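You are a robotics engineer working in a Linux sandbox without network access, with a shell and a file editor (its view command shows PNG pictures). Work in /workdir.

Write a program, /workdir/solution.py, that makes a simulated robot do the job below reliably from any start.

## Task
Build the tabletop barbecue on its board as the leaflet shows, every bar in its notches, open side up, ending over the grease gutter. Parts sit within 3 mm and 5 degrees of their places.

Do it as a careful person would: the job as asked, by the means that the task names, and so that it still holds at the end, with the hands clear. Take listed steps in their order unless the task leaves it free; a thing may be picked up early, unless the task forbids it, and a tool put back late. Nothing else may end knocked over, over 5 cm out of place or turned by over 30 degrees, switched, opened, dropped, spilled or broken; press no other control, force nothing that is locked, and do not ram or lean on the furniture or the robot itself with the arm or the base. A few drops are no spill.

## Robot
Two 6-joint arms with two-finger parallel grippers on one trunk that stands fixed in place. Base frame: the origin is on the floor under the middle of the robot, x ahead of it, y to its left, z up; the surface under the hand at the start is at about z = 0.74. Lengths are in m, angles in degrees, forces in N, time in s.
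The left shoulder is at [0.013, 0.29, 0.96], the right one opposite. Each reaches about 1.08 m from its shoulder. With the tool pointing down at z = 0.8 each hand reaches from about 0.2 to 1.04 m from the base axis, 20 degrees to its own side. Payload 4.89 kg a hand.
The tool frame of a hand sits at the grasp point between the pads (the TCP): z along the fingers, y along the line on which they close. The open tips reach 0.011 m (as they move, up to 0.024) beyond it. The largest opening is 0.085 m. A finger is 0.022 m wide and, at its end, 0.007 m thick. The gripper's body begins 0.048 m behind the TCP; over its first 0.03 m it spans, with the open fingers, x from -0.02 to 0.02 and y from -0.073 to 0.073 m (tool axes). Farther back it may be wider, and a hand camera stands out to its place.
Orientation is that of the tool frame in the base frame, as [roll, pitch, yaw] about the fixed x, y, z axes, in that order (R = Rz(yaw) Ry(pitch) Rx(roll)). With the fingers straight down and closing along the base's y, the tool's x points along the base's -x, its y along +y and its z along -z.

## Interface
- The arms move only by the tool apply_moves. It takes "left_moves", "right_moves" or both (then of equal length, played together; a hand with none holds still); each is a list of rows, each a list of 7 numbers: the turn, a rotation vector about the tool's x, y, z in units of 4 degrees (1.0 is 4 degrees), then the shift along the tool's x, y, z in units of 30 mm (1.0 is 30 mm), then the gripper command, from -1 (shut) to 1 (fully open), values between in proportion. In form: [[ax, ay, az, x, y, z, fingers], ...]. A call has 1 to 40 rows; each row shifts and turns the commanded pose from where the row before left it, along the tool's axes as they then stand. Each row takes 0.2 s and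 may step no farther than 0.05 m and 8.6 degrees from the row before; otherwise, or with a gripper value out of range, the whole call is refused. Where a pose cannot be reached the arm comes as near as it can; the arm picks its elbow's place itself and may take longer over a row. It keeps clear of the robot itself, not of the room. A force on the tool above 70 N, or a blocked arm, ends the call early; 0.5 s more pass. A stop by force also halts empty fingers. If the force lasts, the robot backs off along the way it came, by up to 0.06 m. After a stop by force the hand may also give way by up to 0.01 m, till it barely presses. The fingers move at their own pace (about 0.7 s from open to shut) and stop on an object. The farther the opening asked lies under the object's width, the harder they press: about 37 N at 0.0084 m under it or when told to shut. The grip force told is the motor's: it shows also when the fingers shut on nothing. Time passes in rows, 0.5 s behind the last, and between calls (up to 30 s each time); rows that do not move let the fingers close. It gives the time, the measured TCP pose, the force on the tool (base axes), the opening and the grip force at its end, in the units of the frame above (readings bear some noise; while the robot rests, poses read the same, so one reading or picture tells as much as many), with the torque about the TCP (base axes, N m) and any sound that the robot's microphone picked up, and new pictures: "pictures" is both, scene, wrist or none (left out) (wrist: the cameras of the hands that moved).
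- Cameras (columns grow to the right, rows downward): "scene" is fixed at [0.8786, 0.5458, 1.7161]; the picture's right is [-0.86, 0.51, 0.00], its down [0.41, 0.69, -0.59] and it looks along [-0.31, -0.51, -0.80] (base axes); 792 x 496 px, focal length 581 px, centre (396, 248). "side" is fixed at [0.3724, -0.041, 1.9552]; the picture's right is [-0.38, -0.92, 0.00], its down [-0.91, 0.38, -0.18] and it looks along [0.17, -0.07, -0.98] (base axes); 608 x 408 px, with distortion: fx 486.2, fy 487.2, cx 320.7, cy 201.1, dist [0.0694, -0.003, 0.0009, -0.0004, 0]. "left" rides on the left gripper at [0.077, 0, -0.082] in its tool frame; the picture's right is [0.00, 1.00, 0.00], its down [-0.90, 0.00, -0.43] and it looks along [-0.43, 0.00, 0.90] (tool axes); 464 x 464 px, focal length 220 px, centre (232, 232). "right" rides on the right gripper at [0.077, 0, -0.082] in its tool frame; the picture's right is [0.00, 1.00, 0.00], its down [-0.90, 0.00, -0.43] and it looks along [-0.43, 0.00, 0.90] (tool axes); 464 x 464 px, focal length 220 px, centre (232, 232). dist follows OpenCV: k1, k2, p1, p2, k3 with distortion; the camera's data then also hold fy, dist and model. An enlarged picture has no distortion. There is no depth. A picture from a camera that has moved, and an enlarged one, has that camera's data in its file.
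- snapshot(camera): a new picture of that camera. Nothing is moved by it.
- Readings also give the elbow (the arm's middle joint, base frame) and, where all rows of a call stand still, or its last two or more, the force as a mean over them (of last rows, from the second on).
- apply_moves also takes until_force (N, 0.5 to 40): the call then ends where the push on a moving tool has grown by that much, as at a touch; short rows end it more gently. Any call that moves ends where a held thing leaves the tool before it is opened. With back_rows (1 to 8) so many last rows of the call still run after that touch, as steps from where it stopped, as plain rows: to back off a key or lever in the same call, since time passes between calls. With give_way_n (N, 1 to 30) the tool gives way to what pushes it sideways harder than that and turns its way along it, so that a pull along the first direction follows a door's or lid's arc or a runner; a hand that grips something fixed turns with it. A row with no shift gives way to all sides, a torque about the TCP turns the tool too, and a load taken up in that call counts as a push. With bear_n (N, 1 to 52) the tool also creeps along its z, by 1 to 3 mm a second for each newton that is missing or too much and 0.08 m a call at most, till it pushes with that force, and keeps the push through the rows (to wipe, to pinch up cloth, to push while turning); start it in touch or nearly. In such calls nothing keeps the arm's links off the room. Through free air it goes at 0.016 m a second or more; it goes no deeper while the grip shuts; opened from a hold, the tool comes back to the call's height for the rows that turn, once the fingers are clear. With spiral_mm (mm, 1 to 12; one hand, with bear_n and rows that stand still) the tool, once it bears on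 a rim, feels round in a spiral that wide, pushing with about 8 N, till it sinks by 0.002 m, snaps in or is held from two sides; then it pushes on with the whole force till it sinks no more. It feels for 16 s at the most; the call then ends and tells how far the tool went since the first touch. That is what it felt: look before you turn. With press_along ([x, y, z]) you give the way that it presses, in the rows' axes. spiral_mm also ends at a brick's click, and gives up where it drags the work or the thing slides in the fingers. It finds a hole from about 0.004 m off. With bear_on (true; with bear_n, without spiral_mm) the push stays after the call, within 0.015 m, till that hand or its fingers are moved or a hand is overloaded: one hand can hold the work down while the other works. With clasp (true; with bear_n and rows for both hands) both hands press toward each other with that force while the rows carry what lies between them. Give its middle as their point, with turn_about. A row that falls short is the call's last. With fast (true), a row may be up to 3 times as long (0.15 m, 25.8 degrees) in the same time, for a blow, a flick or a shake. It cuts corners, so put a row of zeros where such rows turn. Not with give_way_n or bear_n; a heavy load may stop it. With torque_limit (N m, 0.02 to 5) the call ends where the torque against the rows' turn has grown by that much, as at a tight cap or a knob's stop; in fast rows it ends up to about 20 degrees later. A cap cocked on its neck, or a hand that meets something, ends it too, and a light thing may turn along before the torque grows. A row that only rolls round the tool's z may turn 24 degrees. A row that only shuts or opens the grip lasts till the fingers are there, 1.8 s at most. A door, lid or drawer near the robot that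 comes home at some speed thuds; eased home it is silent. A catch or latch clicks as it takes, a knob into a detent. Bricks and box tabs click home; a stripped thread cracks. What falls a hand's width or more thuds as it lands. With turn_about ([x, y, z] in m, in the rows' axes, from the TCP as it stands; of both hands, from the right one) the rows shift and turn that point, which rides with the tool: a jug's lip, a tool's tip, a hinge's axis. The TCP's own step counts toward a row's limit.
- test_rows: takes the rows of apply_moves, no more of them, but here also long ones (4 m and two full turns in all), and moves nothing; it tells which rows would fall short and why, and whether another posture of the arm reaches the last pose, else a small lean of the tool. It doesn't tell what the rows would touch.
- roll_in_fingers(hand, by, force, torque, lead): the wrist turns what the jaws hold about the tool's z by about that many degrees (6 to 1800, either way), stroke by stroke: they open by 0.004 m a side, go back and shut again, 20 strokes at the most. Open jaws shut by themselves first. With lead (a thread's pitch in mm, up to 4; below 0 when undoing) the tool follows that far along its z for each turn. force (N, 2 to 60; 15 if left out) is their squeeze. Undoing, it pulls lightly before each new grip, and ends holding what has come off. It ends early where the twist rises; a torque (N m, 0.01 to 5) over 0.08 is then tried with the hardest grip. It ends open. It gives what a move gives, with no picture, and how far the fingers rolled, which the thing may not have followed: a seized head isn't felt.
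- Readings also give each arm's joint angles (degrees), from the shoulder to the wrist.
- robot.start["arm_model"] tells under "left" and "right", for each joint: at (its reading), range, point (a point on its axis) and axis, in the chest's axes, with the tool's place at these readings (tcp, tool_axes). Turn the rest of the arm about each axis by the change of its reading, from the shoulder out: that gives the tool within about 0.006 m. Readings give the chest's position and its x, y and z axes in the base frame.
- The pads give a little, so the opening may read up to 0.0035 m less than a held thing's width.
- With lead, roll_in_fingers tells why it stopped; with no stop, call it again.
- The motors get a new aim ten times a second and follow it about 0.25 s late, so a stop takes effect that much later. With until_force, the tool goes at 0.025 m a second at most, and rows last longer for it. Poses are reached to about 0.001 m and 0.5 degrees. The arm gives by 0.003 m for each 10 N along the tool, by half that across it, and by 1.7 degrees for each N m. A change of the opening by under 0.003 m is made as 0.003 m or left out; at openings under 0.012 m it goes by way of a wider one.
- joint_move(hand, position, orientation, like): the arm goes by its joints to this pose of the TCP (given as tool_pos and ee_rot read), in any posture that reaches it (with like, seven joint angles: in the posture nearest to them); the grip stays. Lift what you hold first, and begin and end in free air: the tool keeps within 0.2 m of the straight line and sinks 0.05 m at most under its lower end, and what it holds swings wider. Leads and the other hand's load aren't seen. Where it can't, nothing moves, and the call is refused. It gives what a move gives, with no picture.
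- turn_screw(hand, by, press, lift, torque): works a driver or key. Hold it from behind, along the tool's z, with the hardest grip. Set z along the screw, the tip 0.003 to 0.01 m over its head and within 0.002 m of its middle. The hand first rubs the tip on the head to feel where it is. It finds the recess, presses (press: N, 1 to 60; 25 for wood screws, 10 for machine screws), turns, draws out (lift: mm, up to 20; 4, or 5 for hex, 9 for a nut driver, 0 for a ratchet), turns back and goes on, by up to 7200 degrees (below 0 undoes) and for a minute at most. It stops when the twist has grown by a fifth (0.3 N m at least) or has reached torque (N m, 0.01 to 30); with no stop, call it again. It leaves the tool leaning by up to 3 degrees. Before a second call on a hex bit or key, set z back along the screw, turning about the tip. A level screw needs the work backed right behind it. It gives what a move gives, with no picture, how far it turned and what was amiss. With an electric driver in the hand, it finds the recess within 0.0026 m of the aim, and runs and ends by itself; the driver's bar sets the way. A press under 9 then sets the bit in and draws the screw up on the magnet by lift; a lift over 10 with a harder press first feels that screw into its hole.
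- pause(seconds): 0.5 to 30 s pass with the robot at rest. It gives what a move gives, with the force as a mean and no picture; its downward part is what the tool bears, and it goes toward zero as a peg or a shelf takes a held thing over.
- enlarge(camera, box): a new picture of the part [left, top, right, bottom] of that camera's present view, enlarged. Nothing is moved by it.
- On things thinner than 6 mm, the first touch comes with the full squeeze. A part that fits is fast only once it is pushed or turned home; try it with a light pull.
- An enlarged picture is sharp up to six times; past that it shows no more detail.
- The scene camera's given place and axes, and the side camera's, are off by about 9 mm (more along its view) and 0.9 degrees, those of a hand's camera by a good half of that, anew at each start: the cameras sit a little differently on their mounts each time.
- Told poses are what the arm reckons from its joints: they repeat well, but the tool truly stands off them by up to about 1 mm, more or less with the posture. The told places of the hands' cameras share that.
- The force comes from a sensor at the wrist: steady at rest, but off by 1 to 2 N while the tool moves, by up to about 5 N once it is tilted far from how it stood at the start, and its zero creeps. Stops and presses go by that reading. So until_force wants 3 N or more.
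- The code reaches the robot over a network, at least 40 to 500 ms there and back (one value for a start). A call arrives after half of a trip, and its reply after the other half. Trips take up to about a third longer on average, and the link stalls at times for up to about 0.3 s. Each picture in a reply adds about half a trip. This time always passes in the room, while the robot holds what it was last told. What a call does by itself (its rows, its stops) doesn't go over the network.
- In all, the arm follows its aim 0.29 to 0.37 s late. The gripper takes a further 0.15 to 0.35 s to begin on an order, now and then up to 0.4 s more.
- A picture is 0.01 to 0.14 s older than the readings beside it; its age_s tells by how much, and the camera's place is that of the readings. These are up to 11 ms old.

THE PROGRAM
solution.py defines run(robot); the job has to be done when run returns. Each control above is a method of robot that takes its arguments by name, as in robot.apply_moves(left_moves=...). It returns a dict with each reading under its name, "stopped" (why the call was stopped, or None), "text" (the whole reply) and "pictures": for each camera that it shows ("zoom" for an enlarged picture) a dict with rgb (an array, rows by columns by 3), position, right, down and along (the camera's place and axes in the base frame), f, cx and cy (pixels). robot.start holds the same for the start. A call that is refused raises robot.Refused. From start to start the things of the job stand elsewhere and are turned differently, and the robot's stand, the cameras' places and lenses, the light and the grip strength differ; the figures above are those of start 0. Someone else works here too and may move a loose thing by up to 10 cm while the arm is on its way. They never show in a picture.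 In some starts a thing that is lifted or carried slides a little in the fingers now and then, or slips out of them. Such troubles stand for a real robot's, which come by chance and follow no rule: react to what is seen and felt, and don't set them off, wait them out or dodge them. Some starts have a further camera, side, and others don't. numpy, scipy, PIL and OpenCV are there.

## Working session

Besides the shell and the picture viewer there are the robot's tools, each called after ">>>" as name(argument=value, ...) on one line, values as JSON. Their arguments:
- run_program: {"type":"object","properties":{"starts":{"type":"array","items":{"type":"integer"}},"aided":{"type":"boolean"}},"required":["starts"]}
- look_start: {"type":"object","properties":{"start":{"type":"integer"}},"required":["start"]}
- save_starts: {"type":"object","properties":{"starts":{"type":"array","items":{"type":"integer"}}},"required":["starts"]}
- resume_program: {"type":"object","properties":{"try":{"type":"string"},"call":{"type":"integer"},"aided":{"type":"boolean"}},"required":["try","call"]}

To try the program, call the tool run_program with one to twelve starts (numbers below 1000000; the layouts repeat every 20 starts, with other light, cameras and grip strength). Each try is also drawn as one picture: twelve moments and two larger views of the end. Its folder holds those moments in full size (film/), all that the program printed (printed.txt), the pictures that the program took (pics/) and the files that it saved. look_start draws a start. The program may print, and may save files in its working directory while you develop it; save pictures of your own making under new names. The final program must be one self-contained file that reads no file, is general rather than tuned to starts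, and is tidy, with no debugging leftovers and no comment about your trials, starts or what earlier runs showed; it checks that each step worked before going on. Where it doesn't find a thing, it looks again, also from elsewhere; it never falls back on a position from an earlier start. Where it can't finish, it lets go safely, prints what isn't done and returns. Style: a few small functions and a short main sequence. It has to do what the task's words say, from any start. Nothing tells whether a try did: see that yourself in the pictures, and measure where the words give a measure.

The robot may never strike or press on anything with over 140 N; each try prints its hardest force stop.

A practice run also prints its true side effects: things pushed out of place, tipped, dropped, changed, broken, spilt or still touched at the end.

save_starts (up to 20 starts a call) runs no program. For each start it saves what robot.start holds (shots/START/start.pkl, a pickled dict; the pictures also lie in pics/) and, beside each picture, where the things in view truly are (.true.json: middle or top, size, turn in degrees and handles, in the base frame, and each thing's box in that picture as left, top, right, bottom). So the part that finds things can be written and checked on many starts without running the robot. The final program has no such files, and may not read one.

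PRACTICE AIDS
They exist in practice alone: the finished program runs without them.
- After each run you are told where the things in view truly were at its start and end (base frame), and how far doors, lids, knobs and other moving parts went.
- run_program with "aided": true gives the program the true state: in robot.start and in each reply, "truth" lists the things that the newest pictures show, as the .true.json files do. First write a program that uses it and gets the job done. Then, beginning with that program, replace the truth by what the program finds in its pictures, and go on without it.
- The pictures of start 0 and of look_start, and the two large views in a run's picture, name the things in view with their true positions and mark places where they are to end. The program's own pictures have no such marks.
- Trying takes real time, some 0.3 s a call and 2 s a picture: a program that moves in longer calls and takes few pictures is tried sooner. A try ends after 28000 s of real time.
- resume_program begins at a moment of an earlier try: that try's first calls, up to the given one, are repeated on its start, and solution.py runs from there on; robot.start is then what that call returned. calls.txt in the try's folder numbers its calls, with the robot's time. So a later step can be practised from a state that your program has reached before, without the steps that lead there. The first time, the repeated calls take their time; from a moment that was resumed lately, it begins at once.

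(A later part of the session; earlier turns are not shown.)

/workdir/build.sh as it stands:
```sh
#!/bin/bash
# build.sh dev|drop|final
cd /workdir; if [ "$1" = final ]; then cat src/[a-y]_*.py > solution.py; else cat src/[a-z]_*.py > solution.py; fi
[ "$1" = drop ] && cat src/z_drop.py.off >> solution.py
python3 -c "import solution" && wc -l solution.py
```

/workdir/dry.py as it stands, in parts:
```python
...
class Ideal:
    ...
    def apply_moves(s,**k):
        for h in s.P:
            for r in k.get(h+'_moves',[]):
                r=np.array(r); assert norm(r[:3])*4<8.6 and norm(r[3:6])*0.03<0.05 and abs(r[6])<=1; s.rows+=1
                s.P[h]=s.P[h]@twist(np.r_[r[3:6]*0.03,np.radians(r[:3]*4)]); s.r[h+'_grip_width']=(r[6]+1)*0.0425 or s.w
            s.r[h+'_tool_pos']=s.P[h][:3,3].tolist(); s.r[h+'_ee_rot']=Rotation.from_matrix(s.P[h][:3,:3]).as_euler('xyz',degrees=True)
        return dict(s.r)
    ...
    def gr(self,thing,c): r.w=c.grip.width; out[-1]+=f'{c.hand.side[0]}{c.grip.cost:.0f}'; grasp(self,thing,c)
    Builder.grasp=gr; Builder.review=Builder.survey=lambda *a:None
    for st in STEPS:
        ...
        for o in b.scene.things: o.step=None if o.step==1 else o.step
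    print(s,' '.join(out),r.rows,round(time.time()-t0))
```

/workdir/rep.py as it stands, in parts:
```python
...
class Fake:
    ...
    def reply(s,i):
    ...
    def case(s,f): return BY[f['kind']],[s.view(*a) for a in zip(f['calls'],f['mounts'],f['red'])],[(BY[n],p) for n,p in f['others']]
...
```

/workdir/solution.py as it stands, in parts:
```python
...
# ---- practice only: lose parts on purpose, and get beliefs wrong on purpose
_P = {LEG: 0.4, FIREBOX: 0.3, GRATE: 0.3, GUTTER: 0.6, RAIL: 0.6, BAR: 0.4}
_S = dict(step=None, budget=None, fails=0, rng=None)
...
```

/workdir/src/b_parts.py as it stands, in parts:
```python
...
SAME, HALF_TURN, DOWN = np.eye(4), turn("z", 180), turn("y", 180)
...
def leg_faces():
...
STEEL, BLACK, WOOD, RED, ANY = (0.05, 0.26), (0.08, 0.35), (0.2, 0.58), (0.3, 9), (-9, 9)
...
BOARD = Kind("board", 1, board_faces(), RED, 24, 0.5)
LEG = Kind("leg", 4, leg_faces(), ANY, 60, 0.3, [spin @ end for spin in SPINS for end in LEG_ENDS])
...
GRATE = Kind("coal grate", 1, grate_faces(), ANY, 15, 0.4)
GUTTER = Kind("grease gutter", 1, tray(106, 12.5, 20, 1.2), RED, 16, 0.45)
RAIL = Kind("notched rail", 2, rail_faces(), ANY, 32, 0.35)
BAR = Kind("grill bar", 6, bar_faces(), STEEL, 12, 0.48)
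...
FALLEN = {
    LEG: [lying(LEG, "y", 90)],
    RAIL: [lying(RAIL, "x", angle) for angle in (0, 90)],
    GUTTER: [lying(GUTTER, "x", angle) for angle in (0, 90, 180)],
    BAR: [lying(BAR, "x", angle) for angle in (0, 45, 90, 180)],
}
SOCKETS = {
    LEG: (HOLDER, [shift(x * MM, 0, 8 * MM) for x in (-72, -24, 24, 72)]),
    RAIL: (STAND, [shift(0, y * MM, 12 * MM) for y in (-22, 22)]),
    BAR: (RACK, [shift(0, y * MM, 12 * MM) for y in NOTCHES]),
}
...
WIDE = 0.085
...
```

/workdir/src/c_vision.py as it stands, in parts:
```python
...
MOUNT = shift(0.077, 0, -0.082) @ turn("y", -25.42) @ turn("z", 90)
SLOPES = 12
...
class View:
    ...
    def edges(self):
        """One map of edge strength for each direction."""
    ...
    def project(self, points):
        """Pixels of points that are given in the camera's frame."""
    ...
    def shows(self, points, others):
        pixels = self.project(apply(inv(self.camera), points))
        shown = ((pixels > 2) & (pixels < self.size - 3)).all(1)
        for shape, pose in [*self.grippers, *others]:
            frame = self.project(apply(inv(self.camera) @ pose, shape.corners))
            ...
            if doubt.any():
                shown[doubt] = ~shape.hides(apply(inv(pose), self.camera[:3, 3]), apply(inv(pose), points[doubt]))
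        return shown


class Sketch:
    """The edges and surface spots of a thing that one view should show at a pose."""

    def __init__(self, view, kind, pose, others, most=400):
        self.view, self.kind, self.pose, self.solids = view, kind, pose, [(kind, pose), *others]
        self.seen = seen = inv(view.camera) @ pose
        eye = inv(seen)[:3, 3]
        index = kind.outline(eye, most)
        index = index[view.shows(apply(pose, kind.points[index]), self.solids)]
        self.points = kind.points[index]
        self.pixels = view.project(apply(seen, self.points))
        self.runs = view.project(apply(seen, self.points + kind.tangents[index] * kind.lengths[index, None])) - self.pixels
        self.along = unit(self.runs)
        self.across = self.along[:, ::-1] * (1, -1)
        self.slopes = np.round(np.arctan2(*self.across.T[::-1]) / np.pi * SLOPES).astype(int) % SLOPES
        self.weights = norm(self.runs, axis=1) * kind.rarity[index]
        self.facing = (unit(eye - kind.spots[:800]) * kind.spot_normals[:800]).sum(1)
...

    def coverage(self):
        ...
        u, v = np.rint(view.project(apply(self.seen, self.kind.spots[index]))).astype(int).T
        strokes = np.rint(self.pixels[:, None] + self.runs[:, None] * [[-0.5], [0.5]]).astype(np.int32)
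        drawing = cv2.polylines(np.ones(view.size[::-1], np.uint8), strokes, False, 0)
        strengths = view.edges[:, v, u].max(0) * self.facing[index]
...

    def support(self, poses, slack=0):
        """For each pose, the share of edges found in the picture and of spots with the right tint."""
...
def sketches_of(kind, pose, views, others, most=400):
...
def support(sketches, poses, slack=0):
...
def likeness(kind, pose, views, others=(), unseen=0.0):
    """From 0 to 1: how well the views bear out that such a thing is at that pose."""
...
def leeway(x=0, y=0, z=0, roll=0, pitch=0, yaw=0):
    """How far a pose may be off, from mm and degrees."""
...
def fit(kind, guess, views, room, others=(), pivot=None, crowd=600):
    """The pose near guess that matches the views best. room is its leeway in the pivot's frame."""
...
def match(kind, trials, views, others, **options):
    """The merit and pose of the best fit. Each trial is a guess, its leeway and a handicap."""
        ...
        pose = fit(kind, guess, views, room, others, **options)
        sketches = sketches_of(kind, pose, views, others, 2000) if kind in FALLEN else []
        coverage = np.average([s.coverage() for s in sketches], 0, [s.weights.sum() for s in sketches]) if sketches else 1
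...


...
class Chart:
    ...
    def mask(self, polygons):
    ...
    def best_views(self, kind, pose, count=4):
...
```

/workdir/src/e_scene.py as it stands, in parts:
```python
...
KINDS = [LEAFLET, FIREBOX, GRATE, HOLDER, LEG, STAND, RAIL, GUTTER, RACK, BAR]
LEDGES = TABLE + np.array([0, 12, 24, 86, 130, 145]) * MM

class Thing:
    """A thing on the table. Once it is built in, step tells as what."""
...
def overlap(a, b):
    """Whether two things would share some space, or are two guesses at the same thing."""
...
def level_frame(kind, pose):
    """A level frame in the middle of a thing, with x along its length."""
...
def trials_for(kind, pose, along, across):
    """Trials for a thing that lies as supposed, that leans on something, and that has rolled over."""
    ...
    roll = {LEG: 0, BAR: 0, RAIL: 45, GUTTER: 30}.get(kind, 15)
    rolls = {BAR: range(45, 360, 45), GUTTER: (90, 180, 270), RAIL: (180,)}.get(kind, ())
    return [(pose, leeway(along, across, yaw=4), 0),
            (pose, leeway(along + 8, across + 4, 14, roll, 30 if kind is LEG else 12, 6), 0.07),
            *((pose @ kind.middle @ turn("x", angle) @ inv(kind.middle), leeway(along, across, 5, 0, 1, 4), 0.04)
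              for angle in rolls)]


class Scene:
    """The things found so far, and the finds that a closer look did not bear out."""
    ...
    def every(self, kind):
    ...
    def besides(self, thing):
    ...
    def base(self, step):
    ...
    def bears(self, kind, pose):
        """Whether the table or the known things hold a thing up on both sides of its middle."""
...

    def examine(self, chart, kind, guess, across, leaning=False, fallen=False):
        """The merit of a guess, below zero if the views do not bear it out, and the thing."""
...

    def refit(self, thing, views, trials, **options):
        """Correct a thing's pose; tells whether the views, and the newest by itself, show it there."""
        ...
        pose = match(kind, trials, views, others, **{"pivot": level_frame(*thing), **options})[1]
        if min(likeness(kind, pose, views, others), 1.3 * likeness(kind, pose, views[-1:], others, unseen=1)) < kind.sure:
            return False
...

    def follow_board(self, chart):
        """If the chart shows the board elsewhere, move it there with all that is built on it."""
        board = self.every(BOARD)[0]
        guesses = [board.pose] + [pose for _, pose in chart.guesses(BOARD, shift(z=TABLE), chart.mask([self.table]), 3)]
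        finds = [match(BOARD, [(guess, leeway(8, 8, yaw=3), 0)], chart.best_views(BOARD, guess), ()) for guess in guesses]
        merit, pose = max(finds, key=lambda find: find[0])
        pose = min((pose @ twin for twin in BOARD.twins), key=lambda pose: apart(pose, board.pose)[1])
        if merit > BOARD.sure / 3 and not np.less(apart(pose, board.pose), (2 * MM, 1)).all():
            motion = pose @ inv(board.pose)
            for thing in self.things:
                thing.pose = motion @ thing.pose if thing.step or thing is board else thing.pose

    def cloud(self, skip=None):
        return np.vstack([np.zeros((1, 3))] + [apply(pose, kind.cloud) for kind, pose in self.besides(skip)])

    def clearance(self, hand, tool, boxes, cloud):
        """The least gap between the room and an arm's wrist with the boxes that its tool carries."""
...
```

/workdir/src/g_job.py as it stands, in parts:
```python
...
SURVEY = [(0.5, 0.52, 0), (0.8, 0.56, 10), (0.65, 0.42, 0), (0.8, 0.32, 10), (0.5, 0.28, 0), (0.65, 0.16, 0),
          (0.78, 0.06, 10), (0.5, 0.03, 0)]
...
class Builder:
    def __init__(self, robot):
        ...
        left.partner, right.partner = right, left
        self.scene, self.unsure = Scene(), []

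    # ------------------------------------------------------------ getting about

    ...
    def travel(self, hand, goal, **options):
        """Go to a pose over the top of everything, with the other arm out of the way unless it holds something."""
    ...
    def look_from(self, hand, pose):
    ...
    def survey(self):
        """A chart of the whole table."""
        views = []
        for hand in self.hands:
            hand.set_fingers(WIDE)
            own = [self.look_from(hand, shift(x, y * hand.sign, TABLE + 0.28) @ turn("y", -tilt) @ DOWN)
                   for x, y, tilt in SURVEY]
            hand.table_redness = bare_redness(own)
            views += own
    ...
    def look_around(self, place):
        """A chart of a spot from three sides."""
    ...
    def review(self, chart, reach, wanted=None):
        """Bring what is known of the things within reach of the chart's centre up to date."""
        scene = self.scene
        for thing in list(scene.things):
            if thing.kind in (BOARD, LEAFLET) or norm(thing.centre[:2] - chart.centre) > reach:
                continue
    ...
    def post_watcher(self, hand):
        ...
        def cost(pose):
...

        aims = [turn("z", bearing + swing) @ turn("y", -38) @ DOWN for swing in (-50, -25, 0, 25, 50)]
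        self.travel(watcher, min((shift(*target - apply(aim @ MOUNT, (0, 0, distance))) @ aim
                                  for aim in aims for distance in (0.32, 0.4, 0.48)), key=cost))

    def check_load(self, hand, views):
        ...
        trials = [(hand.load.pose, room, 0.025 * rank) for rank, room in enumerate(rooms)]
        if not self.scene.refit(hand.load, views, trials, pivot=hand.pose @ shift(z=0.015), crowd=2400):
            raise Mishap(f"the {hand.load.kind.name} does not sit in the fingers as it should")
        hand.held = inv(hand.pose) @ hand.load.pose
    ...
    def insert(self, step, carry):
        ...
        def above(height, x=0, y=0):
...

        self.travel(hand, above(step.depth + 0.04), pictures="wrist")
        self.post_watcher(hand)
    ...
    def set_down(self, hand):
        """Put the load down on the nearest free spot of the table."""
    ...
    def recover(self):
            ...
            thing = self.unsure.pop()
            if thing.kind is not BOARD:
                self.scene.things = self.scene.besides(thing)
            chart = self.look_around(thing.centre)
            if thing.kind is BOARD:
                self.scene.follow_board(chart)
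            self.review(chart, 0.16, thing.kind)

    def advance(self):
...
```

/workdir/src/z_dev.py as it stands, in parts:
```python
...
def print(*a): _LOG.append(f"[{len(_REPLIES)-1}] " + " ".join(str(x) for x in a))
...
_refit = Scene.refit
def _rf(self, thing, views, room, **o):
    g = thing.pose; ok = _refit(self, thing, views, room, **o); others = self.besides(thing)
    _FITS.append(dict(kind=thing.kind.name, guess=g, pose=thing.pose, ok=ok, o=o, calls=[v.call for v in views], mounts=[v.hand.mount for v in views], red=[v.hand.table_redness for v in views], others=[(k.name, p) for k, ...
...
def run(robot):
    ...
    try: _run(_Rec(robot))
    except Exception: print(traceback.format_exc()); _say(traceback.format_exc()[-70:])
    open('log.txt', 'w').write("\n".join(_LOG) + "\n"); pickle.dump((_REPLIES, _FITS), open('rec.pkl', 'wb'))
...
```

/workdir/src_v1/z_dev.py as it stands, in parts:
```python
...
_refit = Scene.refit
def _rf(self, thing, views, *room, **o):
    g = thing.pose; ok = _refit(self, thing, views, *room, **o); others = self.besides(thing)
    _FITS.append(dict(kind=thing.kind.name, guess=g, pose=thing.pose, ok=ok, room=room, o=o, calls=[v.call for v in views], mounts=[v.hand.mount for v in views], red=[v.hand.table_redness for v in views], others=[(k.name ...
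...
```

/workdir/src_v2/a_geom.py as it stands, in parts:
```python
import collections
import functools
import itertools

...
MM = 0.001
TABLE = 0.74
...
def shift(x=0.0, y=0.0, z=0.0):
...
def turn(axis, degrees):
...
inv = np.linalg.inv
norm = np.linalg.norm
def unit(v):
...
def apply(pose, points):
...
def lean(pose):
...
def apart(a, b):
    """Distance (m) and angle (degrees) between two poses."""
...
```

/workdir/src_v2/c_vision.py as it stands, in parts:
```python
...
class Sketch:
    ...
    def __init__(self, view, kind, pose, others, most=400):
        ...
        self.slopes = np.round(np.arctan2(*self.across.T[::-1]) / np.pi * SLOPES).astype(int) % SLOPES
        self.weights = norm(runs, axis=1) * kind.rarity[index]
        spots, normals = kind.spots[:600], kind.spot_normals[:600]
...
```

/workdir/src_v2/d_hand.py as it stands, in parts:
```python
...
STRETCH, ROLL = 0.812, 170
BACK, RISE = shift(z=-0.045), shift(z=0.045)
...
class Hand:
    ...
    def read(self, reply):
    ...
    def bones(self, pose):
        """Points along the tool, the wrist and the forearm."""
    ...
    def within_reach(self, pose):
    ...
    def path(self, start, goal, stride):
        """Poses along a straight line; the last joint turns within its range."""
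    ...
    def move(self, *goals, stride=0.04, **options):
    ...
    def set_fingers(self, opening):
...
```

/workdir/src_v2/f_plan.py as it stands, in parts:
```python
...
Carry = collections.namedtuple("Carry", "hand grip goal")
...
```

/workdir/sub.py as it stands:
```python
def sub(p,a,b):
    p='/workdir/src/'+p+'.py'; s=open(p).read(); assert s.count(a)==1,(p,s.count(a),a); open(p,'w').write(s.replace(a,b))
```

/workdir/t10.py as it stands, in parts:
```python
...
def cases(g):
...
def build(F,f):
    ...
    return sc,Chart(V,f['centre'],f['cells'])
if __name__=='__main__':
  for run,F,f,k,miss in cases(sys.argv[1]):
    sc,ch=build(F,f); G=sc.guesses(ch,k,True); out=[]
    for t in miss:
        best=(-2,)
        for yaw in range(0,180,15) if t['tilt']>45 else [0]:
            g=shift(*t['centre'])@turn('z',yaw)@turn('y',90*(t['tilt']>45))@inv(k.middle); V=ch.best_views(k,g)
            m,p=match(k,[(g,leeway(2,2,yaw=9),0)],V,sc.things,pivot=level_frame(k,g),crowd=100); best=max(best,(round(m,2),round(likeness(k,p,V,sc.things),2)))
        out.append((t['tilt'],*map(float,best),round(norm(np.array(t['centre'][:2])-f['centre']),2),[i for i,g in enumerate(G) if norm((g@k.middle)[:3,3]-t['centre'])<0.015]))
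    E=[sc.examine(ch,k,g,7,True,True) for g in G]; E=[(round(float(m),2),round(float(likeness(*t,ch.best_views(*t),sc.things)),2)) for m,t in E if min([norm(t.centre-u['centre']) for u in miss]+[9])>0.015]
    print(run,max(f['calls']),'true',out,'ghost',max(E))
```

```bash
cd /workdir && python3 - <<'EOF'
from sub import sub
sub('b_parts','''GRATE.rarity[norm''','''LEG.rarity = np.where(abs(LEG.tangents[:, 2]) > 0.5, 1, 0.6)
GRATE.rarity[norm''')
sub('b_parts','leg_faces(), ANY, 60, 0.3,','leg_faces(), (0.02, 0.35), 60, 0.3,')
sub('d_hand','STRETCH, ROLL = 0.812, 170','STRETCH, FOLD, ROLL = 0.812, 0.27, 170')
sub('d_hand','''        if not 0.2 < stretch < STRETCH or abs(roll) > ROLL or lean(pose @ DOWN) > most_lean:''',
'''        if not 0.2 < stretch < STRETCH or norm(self.outward(pose)) < FOLD or abs(roll) > ROLL or lean(pose @ DOWN) > most_lean:''')
sub('d_hand','''    def strain(self''','''    def outward(self, pose):
        """From the shoulder to the wrist, as seen from above."""
        return (pose[:3, 3] - 0.242 * pose[:3, 2] - self.base)[:2]

    def strain(self''')
sub('d_hand','''            pose = shift(*unit(self.base[:2] - pose[:2, 3]) * 3 * MM) @ pose
        return pose''','''            pose = shift(*unit(self.outward(pose)) * -3 * MM) @ pose
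        return shift(*unit(self.outward(pose)) * max(0, FOLD - norm(self.outward(pose)))) @ pose''')
sub('f_plan','''(max(hand.strain(pose @ grip.pose), hand.strain(shift(z=lift) @ pose @ grip.pose)) + grip.cost / 2,
                    Carry(hand, grip, pose))
                   for hand, grip in holds for pose in poses if (pose @ grip.pose)[2, 2] < -0.5]''','''(max(map(hand.strain, (tool, tool @ BACK, shift(z=lift) @ tool))) + grip.cost / 2, Carry(hand, grip, pose))
                   for hand, grip in holds for pose in poses if (tool := pose @ grip.pose)[2, 2] < -0.5]''')
sub('g_job','''            ends = [hand.within_reach(shift(z=height - pose[2, 3]) @ pose) for pose in (hand.pose, goal)]
            if height > TABLE + 0.38 or all(self.scene.clearance(hand, pose, boxes, cloud) > (0.035 if far else 0.008)
                                            for pose in hand.path(*ends, 0.03)):
                break
        hand.move(*ends, goal, **options)''','''            first, last = (hand.within_reach(shift(z=height - pose[2, 3]) @ pose) for pose in (hand.pose, goal))
            tightest = hand.within_reach(min(hand.path(first, last, 0.03), key=lambda pose: norm(hand.outward(pose))))
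            way = hand.path(first, tightest, 0.03) + hand.path(tightest, last, 0.03)
            if height > TABLE + 0.38 or all(self.scene.clearance(hand, pose, boxes, cloud) > (0.035 if far else 0.008) for pose in way):
                break
        hand.move(first, tightest, last, goal, **options)''')
sub('g_job','''                self.set_down(hand)
''','''                self.set_down(hand)
                self.unsure = [thing for thing in self.unsure if thing is not hand.load]
''')
sub('e_scene','''                guesses += chart.guesses(kind, shift(z=height) @ rest, free, count)
        guesses = [pose for _, pose in sorted(guesses, key=lambda guess: -guess[0])[:3 * count]]
''','''                guesses += chart.guesses(kind, shift(z=height) @ rest, free, count + 40 * fallen)
        guesses = (pose for _, pose in sorted(guesses, key=lambda guess: -guess[0]) if not fallen or self.bears(kind, pose, 12 * MM))
        guesses = list(itertools.islice(guesses, 3 * count))
''')
sub('e_scene','''    def bears(self, kind, pose):''','''    def bears(self, kind, pose, slack):''')
sub('e_scene','''TABLE + 6 * MM) | (cKDTree(self.cloud()).query(points, distance_upper_bound=7 * MM)[0] < 1)''','''TABLE + slack) | (cKDTree(self.cloud()).query(points, distance_upper_bound=slack)[0] < 1)''')
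sub('e_scene','self.bears(kind, pose) else','self.bears(kind, pose, 7 * MM) else')
sub('e_scene','(pose, leeway(across, across, 14, 15, 15), 0.07)','(pose, leeway(across + 8, across + 8, 14, 25, 25), 0.07)')
sub('e_scene','thing.pose @ socket, 4)','thing.pose @ socket, 4, fallen)')
EOF
cat > t12.py <<'EOF'
# likeness of recorded good leg fits with the present model
from rep import *
from builtins import print
D=collections.defaultdict(list)
for d in sorted(glob.glob('runs/011_*'))+['runs/012_start3']:
    F=Fake(d[5:])
    for f in F.F:
        if f['kind']!='leg' or 'disc' in f['o'] or (not f['ok'] and 'pivot' not in f['o']): continue
        k,V,O=F.case(f)
        for i,v in enumerate(V[-2:]):
            s=sketches_of(k,f['pose'],[v],O)
            if s: D['pivot' in f['o'],i].append([*support(s,f['pose'][None],1)[:,0],likeness(k,f['pose'],[v],O)])
for k,x in D.items(): print(k,np.percentile(x,[0,5,50],axis=0).round(2).T.tolist())
EOF
python3 t12.py & python3 t10.py '012_start[25]' | sed 's/np.float64//g' > /tmp/o; wait; cat /tmp/o
```

```text
012_start2 41 true [(0, 0.45, 0.51, (0.0), [])] ghost (0.29, 0.47)
012_start2 74 true [(90, 0.49, 0.68, (0.02), [1])] ghost (0.38, 0.53)
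012_start2 109 true [(0, 0.48, 0.54, (0.07), []), (90, 0.41, 0.63, (0.18), [0])] ghost (0.37, 0.42)
012_start2 123 true [(90, 0.43, 0.65, (0.0), [0])] ghost (0.29, 0.51)
012_start2 139 true [(90, 0.24, 0.43, (0.23), [])] ghost (0.32, 0.5)
012_start2 150 true [(90, 0.43, 0.65, (0.12), [0, 4])] ghost (0.3, 0.41)
012_start2 178 true [(90, 0.24, 0.45, (0.26), [20])] ghost (0.31, 0.49)
012_start2 188 true [(90, 0.39, 0.62, (0.15), [0])] ghost (0.39, 0.48)
012_start2 202 true [(90, 0.43, 0.63, (0.0), [0])] ghost (0.29, 0.5)
012_start2 212 true [(90, 0.28, 0.52, (0.19), [19])] ghost (0.4, 0.49)
012_start2 222 true [(90, 0.42, 0.64, (0.17), [0])] ghost (0.38, 0.43)
012_start5 58 true [(90, 0.4, 0.62, (0.03), [6])] ghost (0.3, 0.46)
012_start5 69 true [(90, 0.28, 0.54, (0.22), [0])] ghost (0.2, 0.32)
012_start5 79 true [(90, 0.4, 0.62, (0.03), [13])] ghost (0.31, 0.48)
012_start5 89 true [(90, 0.34, 0.57, (0.23), [0])] ghost (0.22, 0.36)
012_start5 100 true [(90, 0.36, 0.57, (0.14), [0])] ghost (0.36, 0.55)Traceback (most recent call last):
  File "/workdir/t12.py", line 9, in <module>
    k,V,O=F.case(f)
          ~~~~~~^^^
  File "/workdir/rep.py", line 35, in case
    def case(s,f): return BY[f['kind']],[s.view(*a) for a in zip(f['calls'],f['mounts'],f['red'])],[(BY[n],p) for n,p in f['others']]
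                                         ~~~~~~^^^^
  File "/workdir/rep.py", line 26, in view
    r=s.reply(i); c=list(r['pictures'])[0]; j=i
                    ~~~~~~~~~~~~~~~~~~~^^^
IndexError: list index out of range
```

```bash
cd /workdir && python3 - <<'EOF'
from sub import sub
s=open('rep.py').read()
s=s.replace("        r=s.reply(i); c=list","        while not s.R[i]['pictures']: i-=1\n        r=s.reply(i); c=list"); open('rep.py','w').write(s)
sub('a_geom','import collections\n','import collections\nimport copy\n')
sub('c_vision','''        return shown

''','''        return shown

    def without(self, things):
        """A copy that lacks the edges which the things account for."""
        view = copy.copy(self)
        view.edges = self.edges.copy()
        for sketch, slope in itertools.product([Sketch(self, *thing, (), 4000) for thing in things], range(SLOPES)):
            cv2.polylines(view.edges[slope], sketch.strokes[(sketch.slopes - slope + 2) % SLOPES < 5], False, 0, 4)
        return view

''')
sub('c_vision','''        self.runs = view.project(apply(seen, self.points + kind.tangents[index] * kind.lengths[index, None])) - self.pixels
        self.along = unit(self.runs)
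''','''        runs = view.project(apply(seen, self.points + kind.tangents[index] * kind.lengths[index, None])) - self.pixels
        self.strokes = np.rint(np.stack([self.pixels - runs / 2, self.pixels + runs / 2], 1)).astype(np.int32)
        self.along = unit(runs)
''')
sub('c_vision','norm(self.runs, axis=1)','norm(runs, axis=1)')
sub('c_vision','''        strokes = np.rint(self.pixels[:, None] + self.runs[:, None] * [[-0.5], [0.5]]).astype(np.int32)
''','')
sub('c_vision','np.uint8), strokes, False','np.uint8), self.strokes, False')
sub('c_vision','if kind in FALLEN else []','if kind in ROLLS else []')
sub('b_parts','SOCKETS = {','ROLLS = {RAIL: [180], GUTTER: [90, 180, 270], BAR: range(45, 360, 45)}\nSOCKETS = {')
sub('e_scene','''    rolls = {BAR: range(45, 360, 45), GUTTER: (90, 180, 270), RAIL: (180,)}.get(kind, ())
''','')
sub('e_scene','for angle in rolls)]','for angle in ROLLS.get(kind, ()))]')
s=open('src/e_scene.py').read()
old=s[s.index('    def examine('):s.index('    def refit(')]
sub('e_scene',old,'''    def examine(self, chart, kind, guesses, across, leaning):
        """The merits and things of those guesses that the views bear out."""
        for guess in guesses:
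            views = chart.best_views(kind, guess)
            merit, pose = match(kind, trials_for(kind, guess, 12, across)[:1 + leaning], views, self.things,
                                pivot=level_frame(kind, guess))
            if likeness(kind, pose, views, self.things) > kind.sure:
                yield merit * 0.85 ** sum(np.less(apart(pose, doubt), (0.012, 20)).all() for doubt in self.doubts), Thing(kind, pose)

    def weigh(self, chart, finds):
        """Mark down finds that are barely in sight, that nothing bears, or whose edges belong to known things."""
        unexplained = functools.cache(lambda view: view.without(self.things))
        for merit, thing in finds:
            views, (kind, pose) = chart.best_views(*thing), thing
            in_sight = sum(view.shows(apply(pose, kind.spots[:60]), self.things).mean() for view in views)
            news = likeness(kind, pose, map(unexplained, views), self.things) / (likeness(kind, pose, views, self.things) + 1e-6)
            yield merit * min(1, in_sight / 1.5) ** 2 * (0.35 + news) * (0.7 + 0.3 * self.bears(kind, pose, 7 * MM)), thing

    def admit(self, finds, others):
        """Take up the best of the finds that collide with none of the others."""
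        for _, thing in sorted(finds, key=lambda find: -find[0]):
            alike = self.every(thing.kind)
            if len(alike) < thing.kind.count and not any(overlap(thing, other) for other in others + alike):
                self.things.append(thing)

    def discover(self, chart, kind, fallen=False):
        """Add the missing things of a kind that the chart's views show, first those in their sockets."""
        holder, sockets = SOCKETS.get(kind, (None, []))
        if len(self.every(kind)) < kind.count:
            guesses = [thing.pose @ socket for thing in self.every(holder) for socket in sockets]
            self.admit(self.examine(chart, kind, guesses, 4, fallen and kind is LEG), [])
        if len(self.every(kind)) < kind.count:
            finds = self.examine(chart, kind, self.guesses(chart, kind, fallen), 7, fallen or kind is BAR)
            self.admit(self.weigh(chart, finds) if fallen else finds, self.things)

''')
EOF
python3 - <<'EOF'
s=open('/workdir/t10.py').read()
s=s[:s.index("if __name__")]+'''if __name__=='__main__':
  for run,F,f,k,miss in cases(sys.argv[1]):
    if len(sys.argv)>2 and str(max(f['calls'])) not in sys.argv[2:]: continue
    sc,ch=build(F,f); h,so=SOCKETS.get(k,(None,[])); t0=time.time()
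    S=list(sc.weigh(ch,sc.examine(ch,k,[t.pose@x for t in sc.every(h) for x in so],4,k is LEG)))
    E=list(sc.weigh(ch,sc.examine(ch,k,sc.guesses(ch,k,True),7,True)))
    def show(E,others):
        E=[e for e in sorted(E,key=lambda e:-e[0]) if not any(overlap(e[1],o) for o in others)]
        return ' '.join(f"{m*100:.0f}/{likeness(*t,ch.best_views(*t),sc.things)*100:.0f}"+(f'*{lean(t.pose):.0f}' if min([norm(t.centre-u['centre']) for u in miss]+[9])<0.012 else '') for m,t in E[:4])
    print(run[4:],max(f['calls']),k.name[-4:],[(t['tilt'],round(100*norm(np.array(t['centre'][:2])-f['centre']))) for t in miss],'sock',show(S,sc.every(k)),'free',show(E,sc.things),f'{time.time()-t0:.0f}s')
'''
open('/workdir/t10.py','w').write(s)
EOF
python3 t12.py & python3 t10.py '012_start[025]' > /tmp/o; wait; cat /tmp/o
```

```text
(False, 0) [[0.37, 0.44, 0.54], [0.7, 0.78, 0.97], [0.37, 0.44, 0.54]]
(False, 1) [[0.4, 0.44, 0.56], [0.75, 0.81, 0.97], [0.4, 0.44, 0.56]]
(True, 0) [[0.38, 0.46, 0.55], [0.75, 0.85, 0.96], [0.38, 0.46, 0.55]]
(True, 1) [[0.25, 0.45, 0.65], [1.0, 1.0, 1.0], [0.25, 0.45, 0.65]]
start0 41 leg [(90, 24), (23, 11), (17, 8), (90, 14)] sock 64/56*16 61/53*19 free 78/58*90 58/43 47/35 33/38 15s
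start0 52 leg [(90, 44), (23, 36), (17, 32), (90, 23)] sock 49/50*26 19/40*0 7/44 free 55/52*89 36/54 35/52 35/48 11s
start0 62 leg [(90, 46), (23, 37), (17, 32), (90, 21)] sock 23/55*16 free 41/44 39/54 35/50 34/49 9s
start0 95 leg [(90, 66), (90, 89), (0, 0), (90, 50)] sock  free 67/49 66/49 65/49 62/54 9s
start0 106 leg [(90, 39), (90, 60), (0, 29), (90, 41)] sock  free 35/54 33/36 32/49 31/54 7s
start2 41 leg [(0, 0)] sock 65/50*0 free 35/38 32/40 28/37 20/35 9s
start2 74 leg [(90, 2)] sock  free 92/68*90 37/40 28/31 23/64 8s
start2 109 leg [(0, 7), (90, 18)] sock 71/53*0 free 82/63*90 54/40 48/35 40/31 11s
start2 123 leg [(90, 0)] sock  free 85/64*90 35/38 34/36 33/34 9s
start2 139 leg [(90, 23)] sock 21/33 11/47 free 26/53 25/56 20/54 19/50 9s
start2 150 leg [(90, 12)] sock  free 86/65*90 76/65*92 30/36 28/35 10s
start2 178 leg [(90, 26)] sock 9/52 4/75 free 59/46*90 22/35 19/50 19/50 8s
start2 188 leg [(90, 15)] sock  free 81/62*90 29/38 18/45 15/35 8s
start2 202 leg [(90, 0)] sock  free 83/63*90 34/35 33/40 30/35 9s
start2 212 leg [(90, 19)] sock  free 66/50*90 24/58 20/51 20/47 9s
start2 222 leg [(90, 17)] sock  free 84/63*90 25/39 16/34 16/35 9s
start5 58 leg [(90, 3)] sock  free 84/62*90 20/54 20/54 19/50 10s
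start5 69 leg [(90, 22)] sock  free 71/53*90 38/31 36/31 28/32 8s
start5 79 leg [(90, 3)] sock  free 83/62*90 20/55 20/53 20/56 10s
start5 89 leg [(90, 23)] sock  free 74/58*90 32/36 31/34 30/32 8s
start5 100 leg [(90, 14)] sock  free 77/57*90 32/40 30/47 24/55 10s
```

```bash
cd /workdir && python3 - <<'EOF'
from sub import sub
s=open('src/e_scene.py').read()
sub('e_scene',s[s.index('    def follow_board('):s.index('    def cloud(')],'''    def follow_board(self, chart):
        """If the chart shows the board elsewhere, note that for all that is built on it too."""
        board, built = self.every(BOARD)[0], [thing for thing in self.things if thing.step]

        def merit(motion):
            pose = motion @ board.pose
            return likeness(BOARD, pose, chart.best_views(BOARD, pose), [(kind, motion @ at) for kind, at in built])

        motions = [fit(BOARD, guess, chart.best_views(BOARD, guess), leeway(8, 8, yaw=3)) @ twin @ inv(board.pose)
                   for _, guess in chart.guesses(BOARD, shift(z=TABLE), chart.mask([self.table]), 3) for twin in BOARD.twins]
        motion = max((motion for motion in motions if motion[0, 0] >= 0), key=merit)
        if merit(motion) > max(BOARD.sure, merit(SAME)) + 0.12:
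            for thing in [board, *built]:
                thing.pose = motion @ thing.pose

''')
sub('e_scene','''            yield merit * min(1, in_sight / 1.5) ** 2 * (0.35 + news) * (0.7 + 0.3 * self.bears(kind, pose, 7 * MM)), thing
''','''            merit *= min(1, in_sight / 1.5) ** 2 * (0.35 + news) * (0.7 + 0.3 * self.bears(kind, pose, 7 * MM))
            if merit > CREDIBLE:
                yield merit, thing
''')
sub('e_scene','LEDGES = TABLE','CREDIBLE = 0.42\nLEDGES = TABLE')
sub('e_scene','''            self.admit(self.examine(chart, kind, guesses, 4, fallen and kind is LEG), [])
''','''            finds = self.examine(chart, kind, guesses, 4, fallen)
            self.admit(self.weigh(chart, finds) if fallen else finds, [])
''')
sub('g_job','''            if thing.kind is not BOARD:
                self.scene.things = self.scene.besides(thing)
            chart = self.look_around(thing.centre)
            if thing.kind is BOARD:
                self.scene.follow_board(chart)
            self.review(chart, 0.16, thing.kind)
''','''            if thing.kind is not BOARD:
                self.scene.things = self.scene.besides(thing)
            self.review(self.look_around(thing.centre), 0.16, thing.kind)
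''')
sub('g_job','''        scene = self.scene
        for thing in list''','''        scene = self.scene
        scene.follow_board(chart)
        for thing in list''')
sub('g_job','''        if not self.scene.refit(hand.load, views, trials, pivot=hand.pose @ shift(z=0.015), crowd=2400):
''','''        if not self.scene.refit(hand.load, views, trials, 0.7, pivot=hand.pose @ shift(z=0.015), crowd=2400):
''')
sub('e_scene','def refit(self, thing, views, trials, **options):','def refit(self, thing, views, trials, rigour=1.0, **options):')
sub('e_scene','unseen=1)) < kind.sure:','unseen=1)) < kind.sure * rigour:')
sub('z_dev','def _rf(self, thing, views, room, **o):','def _rf(self, thing, views, *room, **o):')
sub('z_dev','_refit(self, thing, views, room, **o)','_refit(self, thing, views, *room, **o)')
sub('g_job','above(step.depth + 0.04)','above(max(step.depth + 0.04, 0.07))')
sub('g_job','''        """A chart of the whole table."""
        views = []
        for hand in self.hands:
            hand.set_fingers(WIDE)
            own = [self.look_from(hand, shift(x, y * hand.sign, TABLE + 0.28) @ turn("y", -tilt) @ DOWN)
                   for x, y, tilt in SURVEY]
''','''        """A chart of the whole table, from other places than the last time."""
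        views, change = [], next(self.changes)
        for hand in self.hands:
            hand.set_fingers(WIDE)
            poses = [shift(x, y * hand.sign, TABLE + 0.28) @ turn("y", -tilt) @ change @ DOWN for x, y, tilt in SURVEY]
            own = [self.look_from(hand, hand.within_reach(pose)) for pose in poses]
''')
sub('g_job','''Scene(), []
''','''Scene(), []
        self.changes = itertools.cycle([SAME, shift(-0.07, 0.03) @ turn("z", 70), shift(-0.04, -0.03) @ turn("z", -70)])
''')
sub('g_job','''        aims = [turn("z", bearing + swing) @ turn("y", -38) @ DOWN for swing in (-50, -25, 0, 25, 50)]
        self.travel(watcher, min((shift(*target - apply(aim @ MOUNT, (0, 0, distance))) @ aim
                                  for aim in aims for distance in (0.32, 0.4, 0.48)), key=cost))
''','''        aims = [turn("z", bearing + swing) @ turn("y", -38) @ DOWN for swing in range(-60, 61, 20)]
        post = min((shift(*target - apply(aim @ MOUNT, (0, 0, distance))) @ aim for aim in aims for distance in (0.32, 0.4, 0.48)), key=cost)
        if cost(post) < np.inf:
            self.travel(watcher, post)
''')
EOF
python3 - <<'EOF'
s=open('/workdir/dry.py').read()
s=s.replace("    Builder.grasp=gr;","    r.hands=b.hands; r.near=[9,9]\n    Builder.grasp=gr;")
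s=s.replace("            s.r[h+'_tool_pos']=","                H=s.hands[h=='right']; s.near=np.minimum(s.near,[norm(H.outward(s.P[h])),cdist(*(x.bones(s.P[x.side]) for x in s.hands)).min()])\n            s.r[h+'_tool_pos']=")
s=s.replace("r.rows,round","r.rows,r.near.round(2),round")
open('/workdir/dry.py','w').write(s)
EOF
python3 dry.py 4 12 13 1 & python3 dry.py 14 7 9 10 3 > /tmp/o; wait; cat /tmp/o; sed -i 's/LEG: 0.4,/LEG: 0.25,/' src/z_drop.py.off; sed -i 's/except Exception: print(traceback.format_exc()); _say(traceback.format_exc()\[-70:\])/except Exception: print(traceback.format_exc()); print("CRASH", traceback.format_exc().split("\\n")[-2])/' src/z_dev.py; ./build.sh drop
```

```text
4 l0 l0 l0 l0 l0 l0 r0 r0 r0 r0 r0 r0 r0 r0 r0 2247 [0.25 0.18] 12
12 l0 l0 l0 l0 l0 l0 r0 r0 r0 r0 r0 r0 r0 r0 r0 2265 [0.26 0.16] 12
13 l0 l0 l0 l0 l0 l0 r0 r0 r0 r0 r0 r0 r0 r0 r0 2218 [0.27 0.17] 10
1 l0 l0 l0 l0 l0 l0 r0 r0 r0 r1 r0 r0 r0 r0 r0 2183 [0.28 0.17] 9
14 l0 l0 l0 l0 l0 l0 r0 r0 r0 r0 r0 r0 r0 r0 r0 2215 [0.26 0.18] 13
7 l0 l0 l0 l0 l0 l0 r0 r0 r0 r0 r0 r0 r0 r0 r0 2200 [0.27 0.18] 11
9 l0 l0 l0 l0 l0 l0 r0 r0 r0 r0 r0 r0 r0 r0 r0 2249 [0.26 0.18] 11
10 l0 l0 l0 l0 l0 l0 r0 r0 r0 l0 r0 r0 r0 r0 r0 2332 [0.27 0.18] 13
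3 l0 l0 l0 l1 l0 r0 r0 r0 r0 r0 r0 r0 r0 r0 r0 2192 [0.28 0.17] 11
1448 solution.py
```

```bash
cd /workdir && wc -l src/* && cat build.sh
```

```text
  138 src/a_geom.py
  219 src/b_parts.py
  298 src/c_vision.py
  144 src/d_hand.py
  185 src/e_scene.py
   66 src/f_plan.py
  314 src/g_job.py
   55 src/z_dev.py
   29 src/z_drop.py.off
 1448 total
#!/bin/bash
# build.sh dev|drop|final
cd /workdir; if [ "$1" = final ]; then cat src/[a-y]_*.py > solution.py; else cat src/[a-z]_*.py > solution.py; fi
[ "$1" = drop ] && cat src/z_drop.py.off >> solution.py
python3 -c "import solution" && wc -l solution.py
```

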